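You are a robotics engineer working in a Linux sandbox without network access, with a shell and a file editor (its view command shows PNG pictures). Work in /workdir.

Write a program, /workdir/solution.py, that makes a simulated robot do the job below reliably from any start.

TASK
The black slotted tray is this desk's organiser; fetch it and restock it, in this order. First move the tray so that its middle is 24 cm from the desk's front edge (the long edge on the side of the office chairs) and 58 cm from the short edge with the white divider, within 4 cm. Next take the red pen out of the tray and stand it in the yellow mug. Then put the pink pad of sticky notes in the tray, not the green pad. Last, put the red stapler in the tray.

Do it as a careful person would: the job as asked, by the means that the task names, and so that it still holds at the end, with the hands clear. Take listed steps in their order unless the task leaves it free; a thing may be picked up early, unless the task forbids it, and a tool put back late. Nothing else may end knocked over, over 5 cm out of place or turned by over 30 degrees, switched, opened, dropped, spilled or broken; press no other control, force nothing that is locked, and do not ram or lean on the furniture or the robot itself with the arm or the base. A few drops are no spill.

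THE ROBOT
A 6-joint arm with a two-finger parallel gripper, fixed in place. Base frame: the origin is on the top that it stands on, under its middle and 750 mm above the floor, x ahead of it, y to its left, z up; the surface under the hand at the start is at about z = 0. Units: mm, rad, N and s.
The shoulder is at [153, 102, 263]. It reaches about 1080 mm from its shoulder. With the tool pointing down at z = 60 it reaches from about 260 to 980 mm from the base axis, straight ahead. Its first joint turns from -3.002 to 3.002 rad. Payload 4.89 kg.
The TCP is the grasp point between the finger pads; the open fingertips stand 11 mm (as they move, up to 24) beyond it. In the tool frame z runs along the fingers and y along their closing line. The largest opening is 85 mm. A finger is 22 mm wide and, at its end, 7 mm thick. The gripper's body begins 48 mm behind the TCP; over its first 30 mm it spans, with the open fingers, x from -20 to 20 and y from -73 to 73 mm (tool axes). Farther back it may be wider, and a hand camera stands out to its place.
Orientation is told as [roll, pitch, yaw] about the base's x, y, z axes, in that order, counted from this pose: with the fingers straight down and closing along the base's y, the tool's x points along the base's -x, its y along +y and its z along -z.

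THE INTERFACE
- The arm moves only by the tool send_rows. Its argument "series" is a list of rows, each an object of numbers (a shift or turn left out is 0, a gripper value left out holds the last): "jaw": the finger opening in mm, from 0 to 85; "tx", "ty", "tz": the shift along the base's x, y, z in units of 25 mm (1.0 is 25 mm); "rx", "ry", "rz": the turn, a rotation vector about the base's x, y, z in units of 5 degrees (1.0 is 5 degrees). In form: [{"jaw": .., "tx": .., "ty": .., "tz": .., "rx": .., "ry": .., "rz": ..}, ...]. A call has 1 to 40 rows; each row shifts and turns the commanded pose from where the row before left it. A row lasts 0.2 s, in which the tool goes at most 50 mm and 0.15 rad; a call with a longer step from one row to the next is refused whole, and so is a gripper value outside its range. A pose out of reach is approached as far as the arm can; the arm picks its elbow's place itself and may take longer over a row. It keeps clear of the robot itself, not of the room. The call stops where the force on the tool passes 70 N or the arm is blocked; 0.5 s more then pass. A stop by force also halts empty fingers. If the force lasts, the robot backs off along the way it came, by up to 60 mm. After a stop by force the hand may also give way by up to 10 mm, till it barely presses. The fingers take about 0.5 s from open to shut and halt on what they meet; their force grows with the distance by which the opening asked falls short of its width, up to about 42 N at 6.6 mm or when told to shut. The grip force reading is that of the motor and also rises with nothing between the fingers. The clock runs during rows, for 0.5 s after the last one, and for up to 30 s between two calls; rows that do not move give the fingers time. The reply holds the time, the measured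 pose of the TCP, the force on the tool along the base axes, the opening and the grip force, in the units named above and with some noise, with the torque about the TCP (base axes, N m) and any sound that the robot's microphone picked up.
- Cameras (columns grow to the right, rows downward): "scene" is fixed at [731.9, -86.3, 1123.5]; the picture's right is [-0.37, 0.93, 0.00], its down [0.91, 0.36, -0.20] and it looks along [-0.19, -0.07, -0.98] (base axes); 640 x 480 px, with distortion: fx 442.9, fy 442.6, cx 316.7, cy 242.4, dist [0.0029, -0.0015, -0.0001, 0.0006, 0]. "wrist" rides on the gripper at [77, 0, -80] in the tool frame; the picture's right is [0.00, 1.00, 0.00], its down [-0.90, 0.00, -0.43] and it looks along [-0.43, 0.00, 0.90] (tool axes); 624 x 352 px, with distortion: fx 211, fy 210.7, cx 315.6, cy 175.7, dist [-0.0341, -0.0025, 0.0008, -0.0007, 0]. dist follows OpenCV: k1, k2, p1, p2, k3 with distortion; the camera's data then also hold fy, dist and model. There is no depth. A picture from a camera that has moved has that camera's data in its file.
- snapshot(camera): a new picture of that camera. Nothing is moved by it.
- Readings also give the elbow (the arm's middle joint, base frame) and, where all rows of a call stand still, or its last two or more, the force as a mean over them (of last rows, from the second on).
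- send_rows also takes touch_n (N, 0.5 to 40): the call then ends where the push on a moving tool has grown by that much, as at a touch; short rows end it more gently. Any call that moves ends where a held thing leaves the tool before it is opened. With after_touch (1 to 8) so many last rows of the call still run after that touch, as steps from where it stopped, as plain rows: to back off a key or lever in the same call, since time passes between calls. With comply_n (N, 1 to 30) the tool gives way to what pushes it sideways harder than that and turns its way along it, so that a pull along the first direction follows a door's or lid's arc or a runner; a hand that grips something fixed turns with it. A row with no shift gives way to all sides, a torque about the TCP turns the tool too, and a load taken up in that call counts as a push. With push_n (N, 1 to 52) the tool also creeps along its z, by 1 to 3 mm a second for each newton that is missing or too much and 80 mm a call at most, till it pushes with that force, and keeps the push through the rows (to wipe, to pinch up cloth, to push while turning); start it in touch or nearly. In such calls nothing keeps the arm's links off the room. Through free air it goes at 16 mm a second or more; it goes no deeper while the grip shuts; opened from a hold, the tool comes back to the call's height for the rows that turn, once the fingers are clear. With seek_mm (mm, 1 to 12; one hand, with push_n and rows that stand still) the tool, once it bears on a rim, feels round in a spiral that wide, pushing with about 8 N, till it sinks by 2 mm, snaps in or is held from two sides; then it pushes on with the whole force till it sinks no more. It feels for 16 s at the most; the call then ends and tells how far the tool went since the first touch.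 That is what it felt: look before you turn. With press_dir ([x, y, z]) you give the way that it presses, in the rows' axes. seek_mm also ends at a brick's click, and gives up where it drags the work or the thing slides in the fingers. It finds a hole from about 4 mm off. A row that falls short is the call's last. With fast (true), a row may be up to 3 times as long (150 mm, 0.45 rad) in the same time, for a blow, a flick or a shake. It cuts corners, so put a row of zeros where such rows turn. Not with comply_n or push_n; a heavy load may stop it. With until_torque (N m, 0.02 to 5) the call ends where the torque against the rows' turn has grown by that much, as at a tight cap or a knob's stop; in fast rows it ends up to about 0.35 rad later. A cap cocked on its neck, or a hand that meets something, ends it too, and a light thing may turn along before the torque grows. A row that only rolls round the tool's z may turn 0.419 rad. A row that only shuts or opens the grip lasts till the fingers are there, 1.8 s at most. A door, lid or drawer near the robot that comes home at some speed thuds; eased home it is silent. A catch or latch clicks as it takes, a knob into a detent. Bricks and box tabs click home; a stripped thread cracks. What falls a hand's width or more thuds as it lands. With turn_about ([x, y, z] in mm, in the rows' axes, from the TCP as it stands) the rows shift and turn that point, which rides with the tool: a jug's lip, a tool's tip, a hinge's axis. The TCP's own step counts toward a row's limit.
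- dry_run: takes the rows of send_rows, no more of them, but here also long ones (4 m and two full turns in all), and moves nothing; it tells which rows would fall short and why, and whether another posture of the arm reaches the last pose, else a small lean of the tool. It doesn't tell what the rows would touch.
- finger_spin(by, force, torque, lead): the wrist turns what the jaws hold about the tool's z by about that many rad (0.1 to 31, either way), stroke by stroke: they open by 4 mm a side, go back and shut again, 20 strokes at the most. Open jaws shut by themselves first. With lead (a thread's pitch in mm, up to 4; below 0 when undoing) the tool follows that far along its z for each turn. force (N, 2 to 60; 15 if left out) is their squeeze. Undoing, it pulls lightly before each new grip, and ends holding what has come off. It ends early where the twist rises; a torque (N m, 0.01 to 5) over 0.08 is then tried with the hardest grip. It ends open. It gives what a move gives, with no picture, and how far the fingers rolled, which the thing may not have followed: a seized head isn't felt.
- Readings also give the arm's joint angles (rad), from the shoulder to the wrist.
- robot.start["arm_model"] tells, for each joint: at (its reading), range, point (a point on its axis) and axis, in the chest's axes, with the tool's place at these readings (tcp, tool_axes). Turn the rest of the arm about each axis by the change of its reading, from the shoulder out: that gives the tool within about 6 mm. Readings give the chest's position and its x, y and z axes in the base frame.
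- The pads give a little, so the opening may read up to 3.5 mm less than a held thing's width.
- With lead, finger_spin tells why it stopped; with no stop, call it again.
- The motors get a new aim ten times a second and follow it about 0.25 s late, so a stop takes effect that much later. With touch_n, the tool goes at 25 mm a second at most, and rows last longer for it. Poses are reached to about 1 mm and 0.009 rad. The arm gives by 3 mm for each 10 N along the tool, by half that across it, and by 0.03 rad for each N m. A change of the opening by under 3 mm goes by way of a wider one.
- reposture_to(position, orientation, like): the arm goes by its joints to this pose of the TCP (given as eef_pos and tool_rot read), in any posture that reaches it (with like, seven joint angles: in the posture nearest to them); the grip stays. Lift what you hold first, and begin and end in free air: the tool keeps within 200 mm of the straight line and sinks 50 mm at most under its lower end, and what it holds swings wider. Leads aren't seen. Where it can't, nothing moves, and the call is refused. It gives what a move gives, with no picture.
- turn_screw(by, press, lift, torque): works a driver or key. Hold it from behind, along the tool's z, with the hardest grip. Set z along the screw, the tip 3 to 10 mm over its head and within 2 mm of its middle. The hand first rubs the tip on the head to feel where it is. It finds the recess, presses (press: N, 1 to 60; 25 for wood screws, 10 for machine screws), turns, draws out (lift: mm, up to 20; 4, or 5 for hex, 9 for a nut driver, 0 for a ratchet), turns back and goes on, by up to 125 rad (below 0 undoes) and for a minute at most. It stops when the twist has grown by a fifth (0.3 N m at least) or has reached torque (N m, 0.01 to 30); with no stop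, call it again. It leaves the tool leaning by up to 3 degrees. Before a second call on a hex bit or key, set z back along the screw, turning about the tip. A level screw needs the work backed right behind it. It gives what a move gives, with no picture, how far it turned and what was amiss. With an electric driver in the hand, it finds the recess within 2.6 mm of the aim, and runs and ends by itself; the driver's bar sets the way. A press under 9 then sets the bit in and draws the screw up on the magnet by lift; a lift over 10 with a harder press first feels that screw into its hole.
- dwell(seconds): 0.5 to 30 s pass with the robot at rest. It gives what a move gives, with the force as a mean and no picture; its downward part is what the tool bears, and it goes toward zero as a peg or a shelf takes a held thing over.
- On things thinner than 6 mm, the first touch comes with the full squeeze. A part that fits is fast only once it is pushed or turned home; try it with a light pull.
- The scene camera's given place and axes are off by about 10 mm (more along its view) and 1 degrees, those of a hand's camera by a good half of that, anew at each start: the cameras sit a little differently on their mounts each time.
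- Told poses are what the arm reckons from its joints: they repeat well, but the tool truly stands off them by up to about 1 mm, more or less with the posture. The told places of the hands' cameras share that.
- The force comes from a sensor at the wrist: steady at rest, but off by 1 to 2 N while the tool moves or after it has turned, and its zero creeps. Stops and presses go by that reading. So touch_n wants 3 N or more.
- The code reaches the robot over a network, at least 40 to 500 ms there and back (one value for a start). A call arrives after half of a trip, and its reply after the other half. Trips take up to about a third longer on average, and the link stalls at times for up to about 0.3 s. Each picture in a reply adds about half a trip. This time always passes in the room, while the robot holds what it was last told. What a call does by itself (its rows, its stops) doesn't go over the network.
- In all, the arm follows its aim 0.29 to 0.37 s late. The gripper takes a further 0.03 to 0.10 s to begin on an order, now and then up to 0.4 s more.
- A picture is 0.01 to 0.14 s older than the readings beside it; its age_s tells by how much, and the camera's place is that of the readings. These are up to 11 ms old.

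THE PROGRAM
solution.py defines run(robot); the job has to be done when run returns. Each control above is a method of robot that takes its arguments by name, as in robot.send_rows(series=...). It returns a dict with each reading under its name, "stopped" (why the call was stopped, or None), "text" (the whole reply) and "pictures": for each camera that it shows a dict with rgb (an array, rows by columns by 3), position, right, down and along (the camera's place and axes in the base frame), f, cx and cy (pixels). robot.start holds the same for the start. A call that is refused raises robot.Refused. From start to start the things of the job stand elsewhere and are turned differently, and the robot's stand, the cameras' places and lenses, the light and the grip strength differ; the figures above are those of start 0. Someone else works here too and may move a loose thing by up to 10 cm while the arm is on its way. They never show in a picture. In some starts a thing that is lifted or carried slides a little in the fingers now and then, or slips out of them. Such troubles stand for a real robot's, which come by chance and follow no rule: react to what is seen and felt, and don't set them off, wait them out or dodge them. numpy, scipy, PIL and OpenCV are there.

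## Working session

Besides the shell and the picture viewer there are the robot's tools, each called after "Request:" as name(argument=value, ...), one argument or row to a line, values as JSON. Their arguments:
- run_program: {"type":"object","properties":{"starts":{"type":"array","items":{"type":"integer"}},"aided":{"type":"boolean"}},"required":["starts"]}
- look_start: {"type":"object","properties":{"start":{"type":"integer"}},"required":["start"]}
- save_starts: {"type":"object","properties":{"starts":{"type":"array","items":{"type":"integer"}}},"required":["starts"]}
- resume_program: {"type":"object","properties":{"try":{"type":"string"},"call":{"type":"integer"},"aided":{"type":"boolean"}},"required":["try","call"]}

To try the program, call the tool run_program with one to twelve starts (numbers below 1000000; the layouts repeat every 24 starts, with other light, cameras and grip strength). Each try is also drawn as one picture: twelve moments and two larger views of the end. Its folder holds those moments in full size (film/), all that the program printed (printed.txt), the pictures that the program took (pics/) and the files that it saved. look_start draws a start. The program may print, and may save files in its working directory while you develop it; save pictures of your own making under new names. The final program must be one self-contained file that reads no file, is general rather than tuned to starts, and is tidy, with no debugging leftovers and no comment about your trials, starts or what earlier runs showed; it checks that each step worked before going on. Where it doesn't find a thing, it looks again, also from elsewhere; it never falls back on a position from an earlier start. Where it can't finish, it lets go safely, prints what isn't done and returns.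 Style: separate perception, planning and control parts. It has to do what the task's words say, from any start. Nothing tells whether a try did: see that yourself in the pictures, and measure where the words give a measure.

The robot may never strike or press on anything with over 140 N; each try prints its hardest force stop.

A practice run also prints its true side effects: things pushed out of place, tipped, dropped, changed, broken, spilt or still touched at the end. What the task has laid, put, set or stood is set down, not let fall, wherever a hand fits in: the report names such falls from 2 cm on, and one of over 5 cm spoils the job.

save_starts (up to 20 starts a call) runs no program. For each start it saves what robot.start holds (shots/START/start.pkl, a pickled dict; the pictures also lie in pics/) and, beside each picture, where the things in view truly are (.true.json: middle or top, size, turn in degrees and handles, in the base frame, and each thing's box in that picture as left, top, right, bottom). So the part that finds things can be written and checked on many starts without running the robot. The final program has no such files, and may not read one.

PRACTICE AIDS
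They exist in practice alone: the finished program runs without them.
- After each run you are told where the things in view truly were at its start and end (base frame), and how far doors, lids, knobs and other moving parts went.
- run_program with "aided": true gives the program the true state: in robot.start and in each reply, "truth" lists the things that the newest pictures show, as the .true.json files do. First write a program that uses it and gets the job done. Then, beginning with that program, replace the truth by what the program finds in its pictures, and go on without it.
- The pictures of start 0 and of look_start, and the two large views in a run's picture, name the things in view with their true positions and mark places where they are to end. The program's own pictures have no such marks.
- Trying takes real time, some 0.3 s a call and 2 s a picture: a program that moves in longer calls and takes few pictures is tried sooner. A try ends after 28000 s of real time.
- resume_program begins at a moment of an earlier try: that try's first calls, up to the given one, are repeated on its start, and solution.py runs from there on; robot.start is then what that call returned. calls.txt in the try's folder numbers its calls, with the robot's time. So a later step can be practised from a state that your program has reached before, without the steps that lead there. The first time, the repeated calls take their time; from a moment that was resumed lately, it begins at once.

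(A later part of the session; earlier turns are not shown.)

View /workdir/runs/025_start1019/film.png

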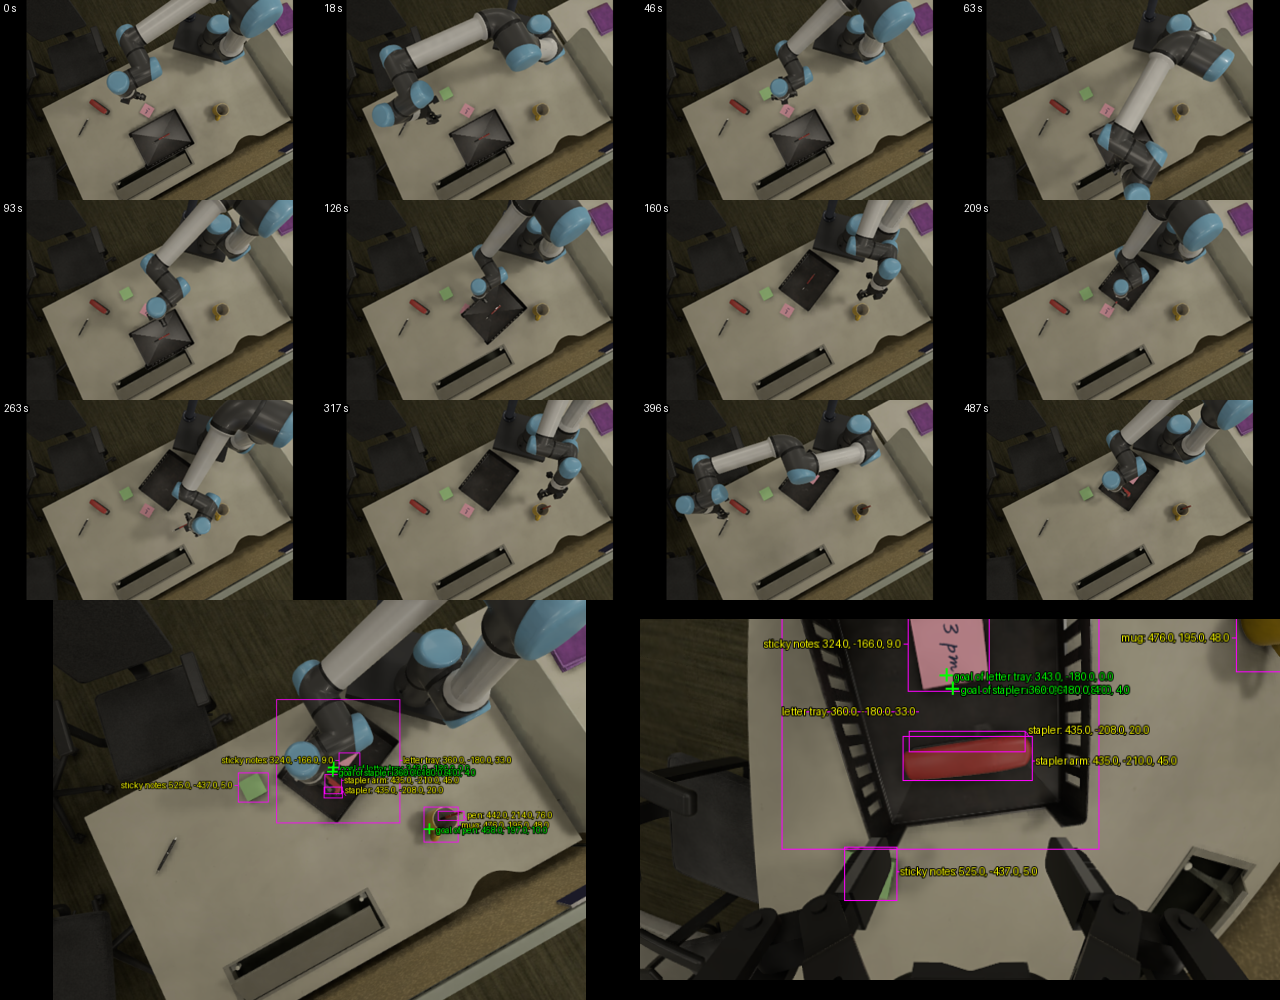

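Request:
run_program(
  starts=[1020,1021,1022,1023,1024,1025,1026,1027,1028,1029,1030,1031],
)

```text
start 1020: the program ran to its end; ended at 421 s after 269 calls; force stops 0; side effects: none; picture: runs/026_start1020/film.png
truly, at the start (base frame, mm): letter tray middle [645.0, -249.0, 33.0], turned 45.0 degrees; spare desk top [513.0, -293.0, 0.0], turned -45.0 degrees; pen middle [645.0, -249.0, 9.0], turned -45.0 degrees; mug middle [349.0, 144.0, 48.0], turned 98.0 degrees; sticky notes middle [747.0, -513.0, 5.0], turned 177.0 degrees; letter tray top [645.0, -249.0, 4.0], turned 45.0 degrees; stapler middle [581.0, -588.0, 16.0], turned -114.0 degrees
truly, at the end (base frame, mm): letter tray middle [343.0, -252.0, 33.0], turned 57.0 degrees; spare desk top [513.0, -293.0, 0.0], turned -45.0 degrees; pen middle [335.0, 143.0, 75.0], turned -43.0 degrees; mug middle [349.0, 144.0, 48.0], turned 98.0 degrees; sticky notes middle [285.0, -216.0, 9.0], turned 147.0 degrees; letter tray top [343.0, -252.0, 4.0], turned 57.0 degrees; stapler middle [412.0, -296.0, 20.0], turned -123.0 degrees; stapler arm middle [412.0, -298.0, 45.0], turned to -0.0 degrees (shut 0.0, open 9.0); sticky notes middle [426.0, -567.0, 5.0], turned -45.0 degrees
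truly, parts that move: stapler arm turns from 0 (shut) to 9 (open) degrees: -0 at the start, -0 to -0 on the way, -0 at the end; cable flap turns from 0 (shut) to 88 (open) degrees: 37 at the start, 37 to 37 on the way, 37 at the end
The job is done.

start 1021: the program ran to its end; ended at 594 s after 388 calls; force stops 0; side effects: none; picture: runs/026_start1021/film.png
truly, at the start (base frame, mm): letter tray middle [723.0, -210.0, 33.0], turned 45.0 degrees; spare desk top [513.0, -293.0, 0.0], turned -45.0 degrees; pen middle [723.0, -210.0, 9.0], turned -45.0 degrees; mug middle [478.0, 216.0, 48.0], turned 73.0 degrees; sticky notes middle [704.0, -514.0, 5.0], turned 92.0 degrees; letter tray top [723.0, -210.0, 4.0], turned 45.0 degrees; stapler middle [872.0, -519.0, 16.0], turned 117.0 degrees; sticky notes middle [504.0, -529.0, 5.0], turned -45.0 degrees
truly, at the end (base frame, mm): letter tray middle [347.0, -248.0, 33.0], turned 57.0 degrees; spare desk top [513.0, -293.0, 0.0], turned -45.0 degrees; pen middle [457.0, 216.0, 76.0], turned -48.0 degrees; mug middle [478.0, 216.0, 48.0], turned 73.0 degrees; sticky notes middle [287.0, -212.0, 9.0], turned 148.0 degrees; letter tray top [347.0, -248.0, 4.0], turned 57.0 degrees; stapler middle [414.0, -294.0, 20.0], turned 57.0 degrees; stapler arm middle [415.0, -293.0, 45.0], turned to -0.0 degrees (shut 0.0, open 9.0); sticky notes middle [504.0, -529.0, 5.0], turned -45.0 degrees
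truly, parts that move: stapler arm turns from 0 (shut) to 9 (open) degrees: -0 at the start, -0 to -0 on the way, -0 at the end; cable flap turns from 0 (shut) to 88 (open) degrees: 37 at the start, 37 to 37 on the way, 37 at the end
Trying to stand the red pen in the mug: the pen slipped out of the fingers.
Trying to put the pink pad in the tray: a move ended early (stopped in row 12: the held thing left the tool; the commanded pose is now the measured one).
Trying to put the pink pad in the tray: a move ended early (stopped in row 8: the held thing left the tool; the commanded pose is now the measured one).
Trying to put the stapler in the tray: the stapler has slid in the fingers.
The job is done.

start 1022: the program ran to its end; ended at 424 s after 301 calls; force stops 0; side effects: none; picture: runs/026_start1022/film.png
truly, at the start (base frame, mm): letter tray middle [629.0, -304.0, 33.0], turned 45.0 degrees; spare desk top [513.0, -293.0, 0.0], turned -45.0 degrees; pen middle [629.0, -304.0, 9.0], turned -45.0 degrees; mug middle [513.0, -69.0, 48.0], turned 39.0 degrees; sticky notes middle [569.0, -522.0, 5.0], turned 37.0 degrees; letter tray top [629.0, -304.0, 4.0], turned 45.0 degrees; stapler middle [751.0, -592.0, 16.0], turned -72.0 degrees; sticky notes middle [410.0, -622.0, 5.0], turned -45.0 degrees
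truly, at the end (base frame, mm): letter tray middle [346.0, -247.0, 33.0], turned 61.0 degrees; spare desk top [513.0, -293.0, 0.0], turned -45.0 degrees; pen middle [481.0, -63.0, 75.0], turned -41.0 degrees; mug middle [513.0, -69.0, 48.0], turned 39.0 degrees; sticky notes middle [285.0, -215.0, 9.0], turned 61.0 degrees; letter tray top [346.0, -247.0, 4.0], turned 61.0 degrees; stapler middle [416.0, -288.0, 20.0], turned -119.0 degrees; stapler arm middle [415.0, -289.0, 45.0], turned to -0.0 degrees (shut 0.0, open 9.0); sticky notes middle [410.0, -622.0, 5.0], turned -45.0 degrees
truly, parts that move: stapler arm turns from 0 (shut) to 9 (open) degrees: -0 at the start, -0 to -0 on the way, -0 at the end; cable flap turns from 0 (shut) to 88 (open) degrees: 37 at the start, 37 to 37 on the way, 37 at the end
Trying to put the pink pad in the tray: the fingers met something on their way round the pink pad.
The job is done.

start 1023: the program ran to its end; ended at 302 s after 246 calls; force stops 0; side effects: none; picture: runs/026_start1023/film.png
truly, at the start (base frame, mm): letter tray middle [643.0, -176.0, 33.0], turned 45.0 degrees; spare desk top [548.0, -258.0, 0.0], turned -45.0 degrees; pen middle [643.0, -176.0, 9.0], turned -45.0 degrees; mug middle [462.0, 13.0, 48.0], turned -143.0 degrees; sticky notes middle [547.0, -416.0, 5.0], turned 139.0 degrees; letter tray top [643.0, -176.0, 4.0], turned 45.0 degrees; stapler middle [752.0, -488.0, 16.0], turned 101.0 degrees
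truly, at the end (base frame, mm): letter tray middle [374.0, -213.0, 33.0], turned 41.0 degrees; spare desk top [548.0, -258.0, 0.0], turned -45.0 degrees; pen middle [458.0, 40.0, 76.0], turned -42.0 degrees; mug middle [462.0, 13.0, 48.0], turned -143.0 degrees; sticky notes middle [328.0, -162.0, 9.0], turned 130.0 degrees; letter tray top [374.0, -213.0, 4.0], turned 41.0 degrees; stapler middle [426.0, -277.0, 20.0], turned 41.0 degrees; stapler arm middle [428.0, -276.0, 45.0], turned to -0.0 degrees (shut 0.0, open 9.0); sticky notes middle [424.0, -494.0, 5.0], turned -45.0 degrees
truly, parts that move: stapler arm turns from 0 (shut) to 9 (open) degrees: -0 at the start, -0 to -0 on the way, -0 at the end
The job is done.

start 1024: the program ran to its end; ended at 377 s after 266 calls; force stops 0; side effects: none; picture: runs/026_start1024/film.png
truly, at the start (base frame, mm): letter tray middle [716.0, -217.0, 33.0], turned 45.0 degrees; spare desk top [513.0, -293.0, 0.0], turned -45.0 degrees; pen middle [716.0, -217.0, 9.0], turned -45.0 degrees; mug middle [509.0, 26.0, 48.0], turned 81.0 degrees; sticky notes middle [732.0, -542.0, 5.0], turned 31.0 degrees; letter tray top [716.0, -217.0, 4.0], turned 45.0 degrees; stapler middle [619.0, -613.0, 16.0], turned 117.0 degrees
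truly, at the end (base frame, mm): letter tray middle [342.0, -255.0, 33.0], turned 57.0 degrees; spare desk top [513.0, -293.0, 0.0], turned -45.0 degrees; pen middle [488.0, 25.0, 75.0], turned -44.0 degrees; mug middle [509.0, 26.0, 48.0], turned 81.0 degrees; sticky notes middle [284.0, -217.0, 9.0], turned 57.0 degrees; letter tray top [342.0, -255.0, 4.0], turned 57.0 degrees; stapler middle [410.0, -300.0, 20.0], turned 57.0 degrees; stapler arm middle [411.0, -299.0, 45.0], turned to -0.0 degrees (shut 0.0, open 9.0); sticky notes middle [497.0, -535.0, 5.0], turned -45.0 degrees
truly, parts that move: stapler arm turns from 0 (shut) to 9 (open) degrees: -0 at the start, -0 to -0 on the way, -0 at the end; cable flap turns from 0 (shut) to 88 (open) degrees: 37 at the start, 37 to 37 on the way, 37 at the end
Trying to put the pink pad in the tray: the pink pad is not between the fingers.
The job is done.

start 1025: the program ran to its end; ended at 543 s after 404 calls; force stops 0; side effects: none; picture: runs/026_start1025/film.png
truly, at the start (base frame, mm): letter tray middle [701.0, -232.0, 33.0], turned 45.0 degrees; spare desk top [513.0, -293.0, 0.0], turned -45.0 degrees; pen middle [701.0, -232.0, 9.0], turned -45.0 degrees; mug middle [426.0, 121.0, 48.0], turned -76.0 degrees; sticky notes middle [538.0, -451.0, 5.0], turned -2.0 degrees; letter tray top [701.0, -232.0, 4.0], turned 45.0 degrees; stapler middle [854.0, -541.0, 16.0], turned -157.0 degrees
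truly, at the end (base frame, mm): letter tray middle [349.0, -248.0, 33.0], turned 57.0 degrees; spare desk top [513.0, -293.0, 0.0], turned -45.0 degrees; pen middle [406.0, 156.0, 76.0], turned -51.0 degrees; mug middle [426.0, 121.0, 48.0], turned -76.0 degrees; sticky notes middle [290.0, -210.0, 9.0], turned 57.0 degrees; letter tray top [349.0, -248.0, 4.0], turned 57.0 degrees; stapler middle [416.0, -291.0, 20.0], turned -123.0 degrees; stapler arm middle [415.0, -292.0, 45.0], turned to -0.0 degrees (shut 0.0, open 9.0); sticky notes middle [482.0, -551.0, 5.0], turned -45.0 degrees
truly, parts that move: stapler arm turns from 0 (shut) to 9 (open) degrees: -0 at the start, -0 to 2.4 on the way, -0 at the end; cable flap turns from 0 (shut) to 88 (open) degrees: 37 at the start, 37 to 37 on the way, 37 at the end
Trying to stand the red pen in the mug: a move ended early (stopped in row 10: the held thing left the tool; the commanded pose is now the measured one).
Trying to stand the red pen in the mug: the pen has slid in the fingers.
Trying to stand the red pen in the mug: the pen is not between the fingers.
Trying to put the stapler in the tray: the stapler has slid in the fingers.
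Trying to put the stapler in the tray: the stapler has slid in the fingers.
The job is done.

start 1026: the program ran to its end; ended at 717 s after 462 calls; force stops 0; side effects: none; picture: runs/026_start1026/film.png
truly, at the start (base frame, mm): letter tray middle [707.0, -311.0, 33.0], turned 45.0 degrees; spare desk top [513.0, -293.0, 0.0], turned -45.0 degrees; pen middle [707.0, -311.0, 9.0], turned -45.0 degrees; mug middle [425.0, 134.0, 48.0], turned -97.0 degrees; sticky notes middle [513.0, -407.0, 5.0], turned -135.0 degrees; letter tray top [707.0, -311.0, 4.0], turned 45.0 degrees; stapler middle [704.0, -797.0, 16.0], turned 123.0 degrees; sticky notes middle [488.0, -629.0, 5.0], turned -45.0 degrees
truly, at the end (base frame, mm): letter tray middle [342.0, -254.0, 33.0], turned 57.0 degrees; spare desk top [513.0, -293.0, 0.0], turned -45.0 degrees; pen middle [410.0, 169.0, 75.0], turned -42.0 degrees; mug middle [425.0, 134.0, 48.0], turned -97.0 degrees; sticky notes middle [283.0, -217.0, 9.0], turned -33.0 degrees; letter tray top [342.0, -254.0, 4.0], turned 57.0 degrees; stapler middle [410.0, -299.0, 20.0], turned 57.0 degrees; stapler arm middle [411.0, -298.0, 45.0], turned to -0.0 degrees (shut 0.0, open 9.0); sticky notes middle [488.0, -629.0, 5.0], turned -45.0 degrees
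truly, parts that move: stapler arm turns from 0 (shut) to 9 (open) degrees: -0 at the start, -0 to -0 on the way, -0 at the end; cable flap turns from 0 (shut) to 88 (open) degrees: 37 at the start, 37 to 37 on the way, 37 at the end
Trying to put the pink pad in the tray: the pink pad slipped out of the fingers.
Trying to put the pink pad in the tray: the pink pad slipped out of the fingers.
Trying to put the pink pad in the tray: a move ended early (stopped in row 13: the held thing left the tool; the commanded pose is now the measured one).
Trying to put the pink pad in the tray: the pink pad slipped out of the fingers.
Trying to put the pink pad in the tray: the pink pad slipped out of the fingers.
Trying to put the stapler in the tray: the stapler has slid in the fingers.
The job is done.

start 1027: the program ran to its end; ended at 359 s after 250 calls; force stops 0; side effects: none; picture: runs/026_start1027/film.png
truly, at the start (base frame, mm): letter tray middle [617.0, -220.0, 33.0], turned 45.0 degrees; spare desk top [513.0, -293.0, 0.0], turned -45.0 degrees; pen middle [617.0, -220.0, 9.0], turned -45.0 degrees; mug middle [557.0, 104.0, 48.0], turned -25.0 degrees; sticky notes middle [277.0, -456.0, 5.0], turned 8.0 degrees; letter tray top [617.0, -220.0, 4.0], turned 45.0 degrees; stapler middle [772.0, -552.0, 16.0], turned 99.0 degrees
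truly, at the end (base frame, mm): letter tray middle [350.0, -250.0, 33.0], turned 57.0 degrees; spare desk top [513.0, -293.0, 0.0], turned -45.0 degrees; pen middle [525.0, 129.0, 76.0], turned -54.0 degrees; mug middle [557.0, 104.0, 48.0], turned -25.0 degrees; sticky notes middle [292.0, -212.0, 9.0], turned 56.0 degrees; letter tray top [350.0, -250.0, 4.0], turned 57.0 degrees; stapler middle [416.0, -296.0, 20.0], turned 56.0 degrees; stapler arm middle [417.0, -295.0, 45.0], turned to -0.0 degrees (shut 0.0, open 9.0); sticky notes middle [398.0, -539.0, 5.0], turned -45.0 degrees
truly, parts that move: stapler arm turns from 0 (shut) to 9 (open) degrees: -0 at the start, -0 to -0 on the way, -0 at the end; cable flap turns from 0 (shut) to 88 (open) degrees: 37 at the start, 37 to 37 on the way, 37 at the end
The job is done.

start 1028: the program ran to its end; ended at 401 s after 263 calls; force stops 0; side effects: none; picture: runs/026_start1028/film.png
truly, at the start (base frame, mm): letter tray middle [665.0, -198.0, 33.0], turned 45.0 degrees; spare desk top [548.0, -258.0, 0.0], turned -45.0 degrees; pen middle [665.0, -198.0, 9.0], turned -45.0 degrees; mug middle [303.0, 89.0, 48.0], turned 21.0 degrees; sticky notes middle [515.0, -605.0, 5.0], turned 118.0 degrees; letter tray top [665.0, -198.0, 4.0], turned 45.0 degrees; stapler middle [780.0, -534.0, 16.0], turned 87.0 degrees; sticky notes middle [445.0, -516.0, 5.0], turned -45.0 degrees
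truly, at the end (base frame, mm): letter tray middle [375.0, -215.0, 33.0], turned 45.0 degrees; spare desk top [548.0, -258.0, 0.0], turned -45.0 degrees; pen middle [263.0, 87.0, 75.0], turned -11.0 degrees; mug middle [303.0, 89.0, 48.0], turned 21.0 degrees; sticky notes middle [327.0, -167.0, 9.0], turned 135.0 degrees; letter tray top [375.0, -215.0, 4.0], turned 45.0 degrees; stapler middle [431.0, -273.0, 20.0], turned 45.0 degrees; stapler arm middle [432.0, -272.0, 45.0], turned to -0.0 degrees (shut 0.0, open 9.0); sticky notes middle [445.0, -516.0, 5.0], turned -45.0 degrees
truly, parts that move: stapler arm turns from 0 (shut) to 9 (open) degrees: -0 at the start, -0 to -0 on the way, -0 at the end; cable flap turns from 0 (shut) to 88 (open) degrees: 37 at the start, 37 to 37 on the way, 37 at the end
Trying to put the stapler in the tray: the stapler is no longer where it was.
The job is done.

start 1029: the program ran to its end; ended at 426 s after 305 calls; force stops 0; side effects: none; picture: runs/026_start1029/film.png
truly, at the start (base frame, mm): letter tray middle [753.0, -109.0, 33.0], turned 45.0 degrees; spare desk top [513.0, -223.0, 0.0], turned -45.0 degrees; pen middle [753.0, -109.0, 10.0], turned -45.0 degrees; mug middle [405.0, 65.0, 48.0], turned -114.0 degrees; sticky notes middle [836.0, -376.0, 5.0], turned -51.0 degrees; letter tray top [753.0, -109.0, 5.0], turned 45.0 degrees; stapler middle [677.0, -469.0, 16.0], turned -30.0 degrees; sticky notes middle [534.0, -428.0, 5.0], turned -45.0 degrees; stapler arm middle [678.0, -469.0, 41.0], turned to -0.0 degrees (shut 0.0, open 9.0)
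truly, at the end (base frame, mm): letter tray middle [355.0, -173.0, 33.0], turned 73.0 degrees; spare desk top [513.0, -223.0, 0.0], turned -45.0 degrees; pen middle [393.0, 97.0, 76.0], turned -41.0 degrees; mug middle [405.0, 65.0, 48.0], turned -114.0 degrees; sticky notes middle [331.0, -165.0, 9.0], turned -17.0 degrees; letter tray top [355.0, -173.0, 4.0], turned 73.0 degrees; stapler middle [431.0, -197.0, 20.0], turned -107.0 degrees; stapler arm middle [431.0, -199.0, 45.0], turned to -0.0 degrees (shut 0.0, open 9.0); sticky notes middle [534.0, -428.0, 5.0], turned -45.0 degrees
truly, parts that move: stapler arm turns from 0 (shut) to 9 (open) degrees: -0 at the start, -0 to -0 on the way, -0 at the end; cable flap turns from 0 (shut) to 88 (open) degrees: 37 at the start, 37 to 37 on the way, 37 at the end
Trying to put the stapler in the tray: the stapler is not between the fingers.
The job is done.

start 1030: the program ran to its end; ended at 323 s after 242 calls; force stops 0; side effects: none; picture: runs/026_start1030/film.png
truly, at the start (base frame, mm): letter tray middle [725.0, -208.0, 33.0], turned 45.0 degrees; spare desk top [513.0, -293.0, 0.0], turned -45.0 degrees; pen middle [725.0, -208.0, 9.0], turned -45.0 degrees; mug middle [517.0, 144.0, 48.0], turned -112.0 degrees; sticky notes middle [572.0, -433.0, 5.0], turned -105.0 degrees; letter tray top [725.0, -208.0, 4.0], turned 45.0 degrees; stapler middle [666.0, -624.0, 16.0], turned -179.0 degrees
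truly, at the end (base frame, mm): letter tray middle [344.0, -254.0, 33.0], turned 57.0 degrees; spare desk top [513.0, -293.0, 0.0], turned -45.0 degrees; pen middle [506.0, 177.0, 75.0], turned -48.0 degrees; mug middle [517.0, 144.0, 48.0], turned -112.0 degrees; sticky notes middle [286.0, -217.0, 9.0], turned -123.0 degrees; letter tray top [344.0, -254.0, 4.0], turned 57.0 degrees; stapler middle [411.0, -300.0, 20.0], turned 57.0 degrees; stapler arm middle [412.0, -299.0, 45.0], turned to -0.0 degrees (shut 0.0, open 9.0); sticky notes middle [506.0, -526.0, 5.0], turned -45.0 degrees
truly, parts that move: stapler arm turns from 0 (shut) to 9 (open) degrees: -0 at the start, -0 to -0 on the way, -0 at the end; cable flap turns from 0 (shut) to 88 (open) degrees: 37 at the start, 37 to 37 on the way, 37 at the end
The job is done.

start 1031: the program ran to its end; ended at 550 s after 291 calls; force stops 0; side effects: none; picture: runs/026_start1031/film.png
truly, at the start (base frame, mm): letter tray middle [735.0, -198.0, 33.0], turned 45.0 degrees; spare desk top [548.0, -258.0, 0.0], turned -45.0 degrees; pen middle [735.0, -198.0, 9.0], turned -45.0 degrees; mug middle [485.0, 121.0, 48.0], turned -43.0 degrees; sticky notes middle [820.0, -503.0, 5.0], turned -126.0 degrees; letter tray top [735.0, -198.0, 4.0], turned 45.0 degrees; stapler middle [658.0, -701.0, 16.0], turned -22.0 degrees
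truly, at the end (base frame, mm): letter tray middle [374.0, -214.0, 33.0], turned 41.0 degrees; spare desk top [548.0, -258.0, 0.0], turned -45.0 degrees; pen middle [460.0, 154.0, 75.0], turned -64.0 degrees; mug middle [485.0, 121.0, 48.0], turned -43.0 degrees; sticky notes middle [329.0, -162.0, 9.0], turned -139.0 degrees; letter tray top [374.0, -214.0, 4.0], turned 41.0 degrees; stapler middle [427.0, -276.0, 20.0], turned -140.0 degrees; stapler arm middle [426.0, -277.0, 45.0], turned to -0.0 degrees (shut 0.0, open 9.0); sticky notes middle [516.0, -516.0, 5.0], turned -45.0 degrees
truly, parts that move: stapler arm turns from 0 (shut) to 9 (open) degrees: -0 at the start, -0 to -0 on the way, -0 at the end; cable flap turns from 0 (shut) to 88 (open) degrees: 37 at the start, 37 to 37 on the way, 37 at the end
Trying to put the pink pad in the tray: a move ended early (stopped in row 13: the held thing left the tool; the commanded pose is now the measured one).
The job is done.
```

```bash
cd /workdir && cat > tmp/ends.py <<'E'
import glob,cv2,numpy as np
ims=[]
for d in sorted(glob.glob('runs/02[56]_*')):
    p=sorted(glob.glob(d+'/pics/*_wrist.png'))
    tray,mug=(cv2.imread(f) for f in (p[-4],p[-3]))
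    im=np.hstack([cv2.resize(tray[0:270,140:490],(233,180),interpolation=cv2.INTER_AREA),mug[20:200,250:380]])
    cv2.putText(im,d[-4:],(3,14),0,.5,(0,255,255),1); ims.append(im)
cv2.imwrite('tmp/ends.png',np.vstack([np.hstack(ims[i:i+4]) for i in range(0,24,4)]))
E
python3 tmp/ends.py
for k in "slipped out\|left the tool" "has slid" "met something" "not between\|no longer" "Not done\|Stopping\|slipped into"; do echo "$k: $(cat runs/02[56]_*/printed.txt | grep -c "$k") in $(grep -l "$k" runs/02[56]_*/printed.txt | wc -l) tries"; done; md5sum solution.py runs/026_start1031/solution.py runs/025_start1008/solution.py
```

```text
slipped out\|left the tool: 12 in 6 tries
has slid: 7 in 5 tries
met something: 3 in 3 tries
not between\|no longer: 4 in 4 tries
Not done\|Stopping\|slipped into: 0 in 0 tries
25df9d60b3751f9f94a72ba330c02eab  solution.py
25df9d60b3751f9f94a72ba330c02eab  runs/026_start1031/solution.py
25df9d60b3751f9f94a72ba330c02eab  runs/025_start1008/solution.py
```

View /workdir/tmp/ends.png

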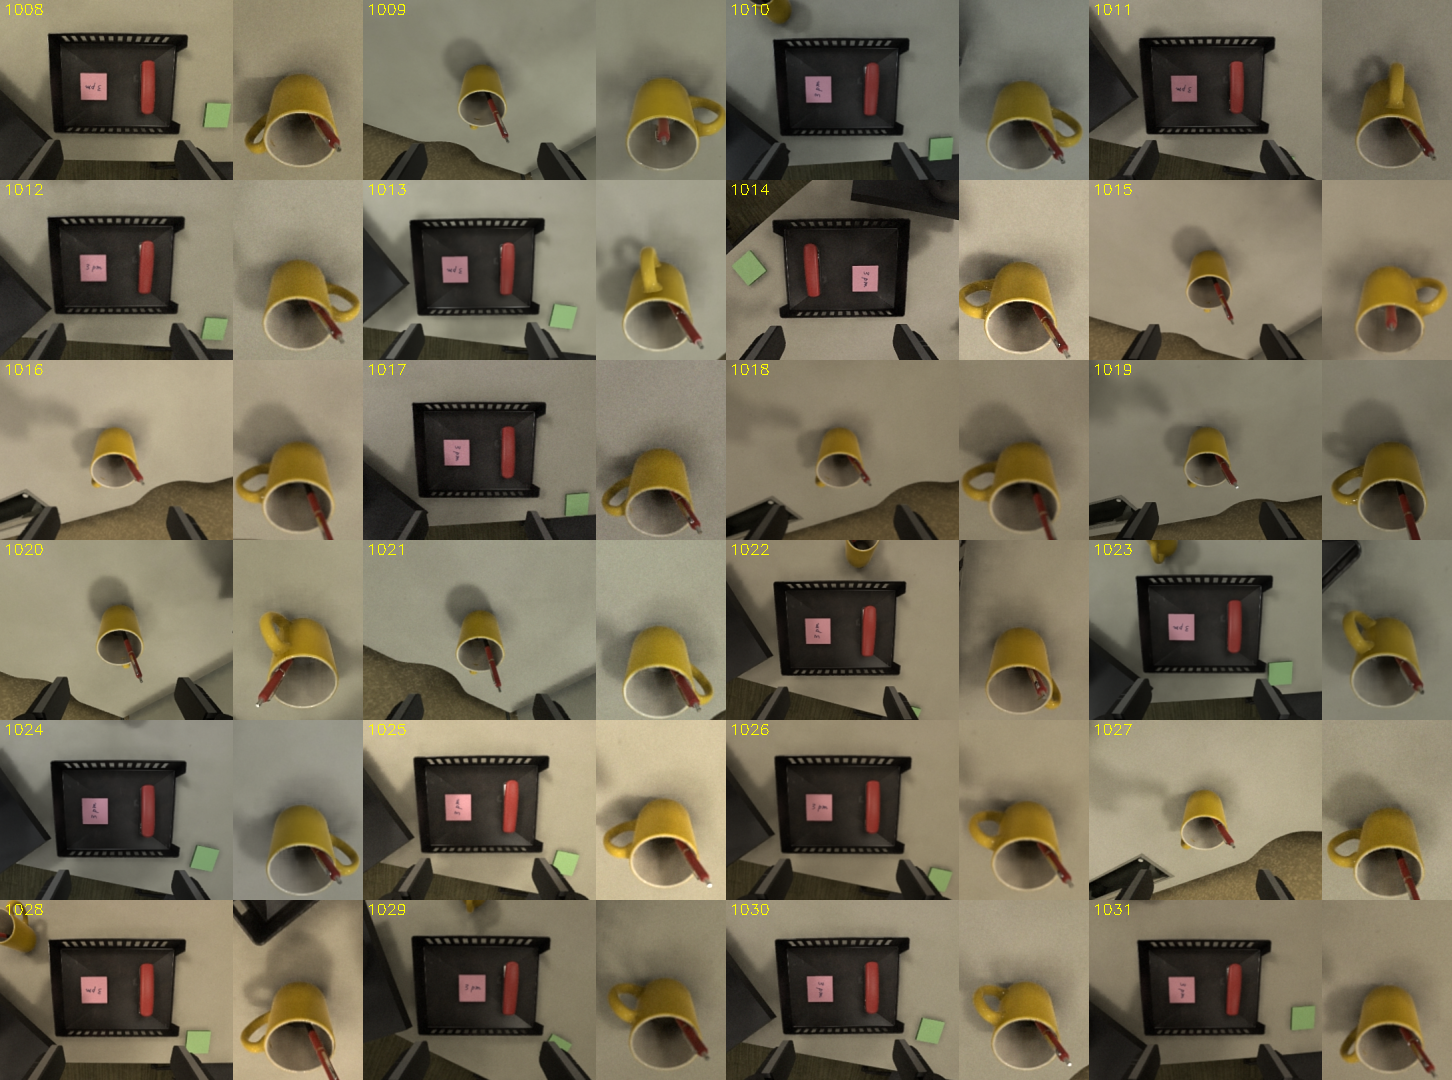

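```bash
cd /workdir && python3 - <<'E'
import glob,cv2,numpy as np
ims=[]
for s in (1009,1015,1016,1018,1019,1020,1021,1027):
    p=sorted(glob.glob(f'runs/02[56]_start{s}/pics/*_wrist.png'))
    im=cv2.resize(cv2.imread(p[-5])[0:270,140:490],(233,180),interpolation=cv2.INTER_AREA)
    cv2.putText(im,str(s),(3,14),0,.5,(0,255,255),1); ims.append(im)
cv2.imwrite('tmp/ends2.png',np.vstack([np.hstack(ims[i:i+4]) for i in (0,4)]))
E
```

```text
(no output)
```

View /workdir/tmp/ends2.png

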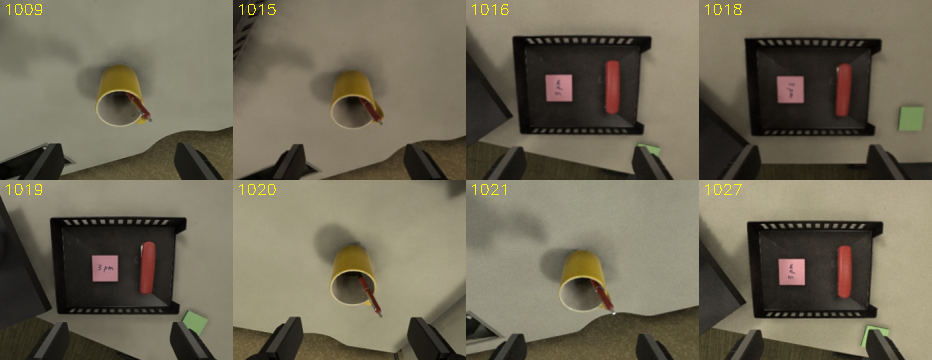

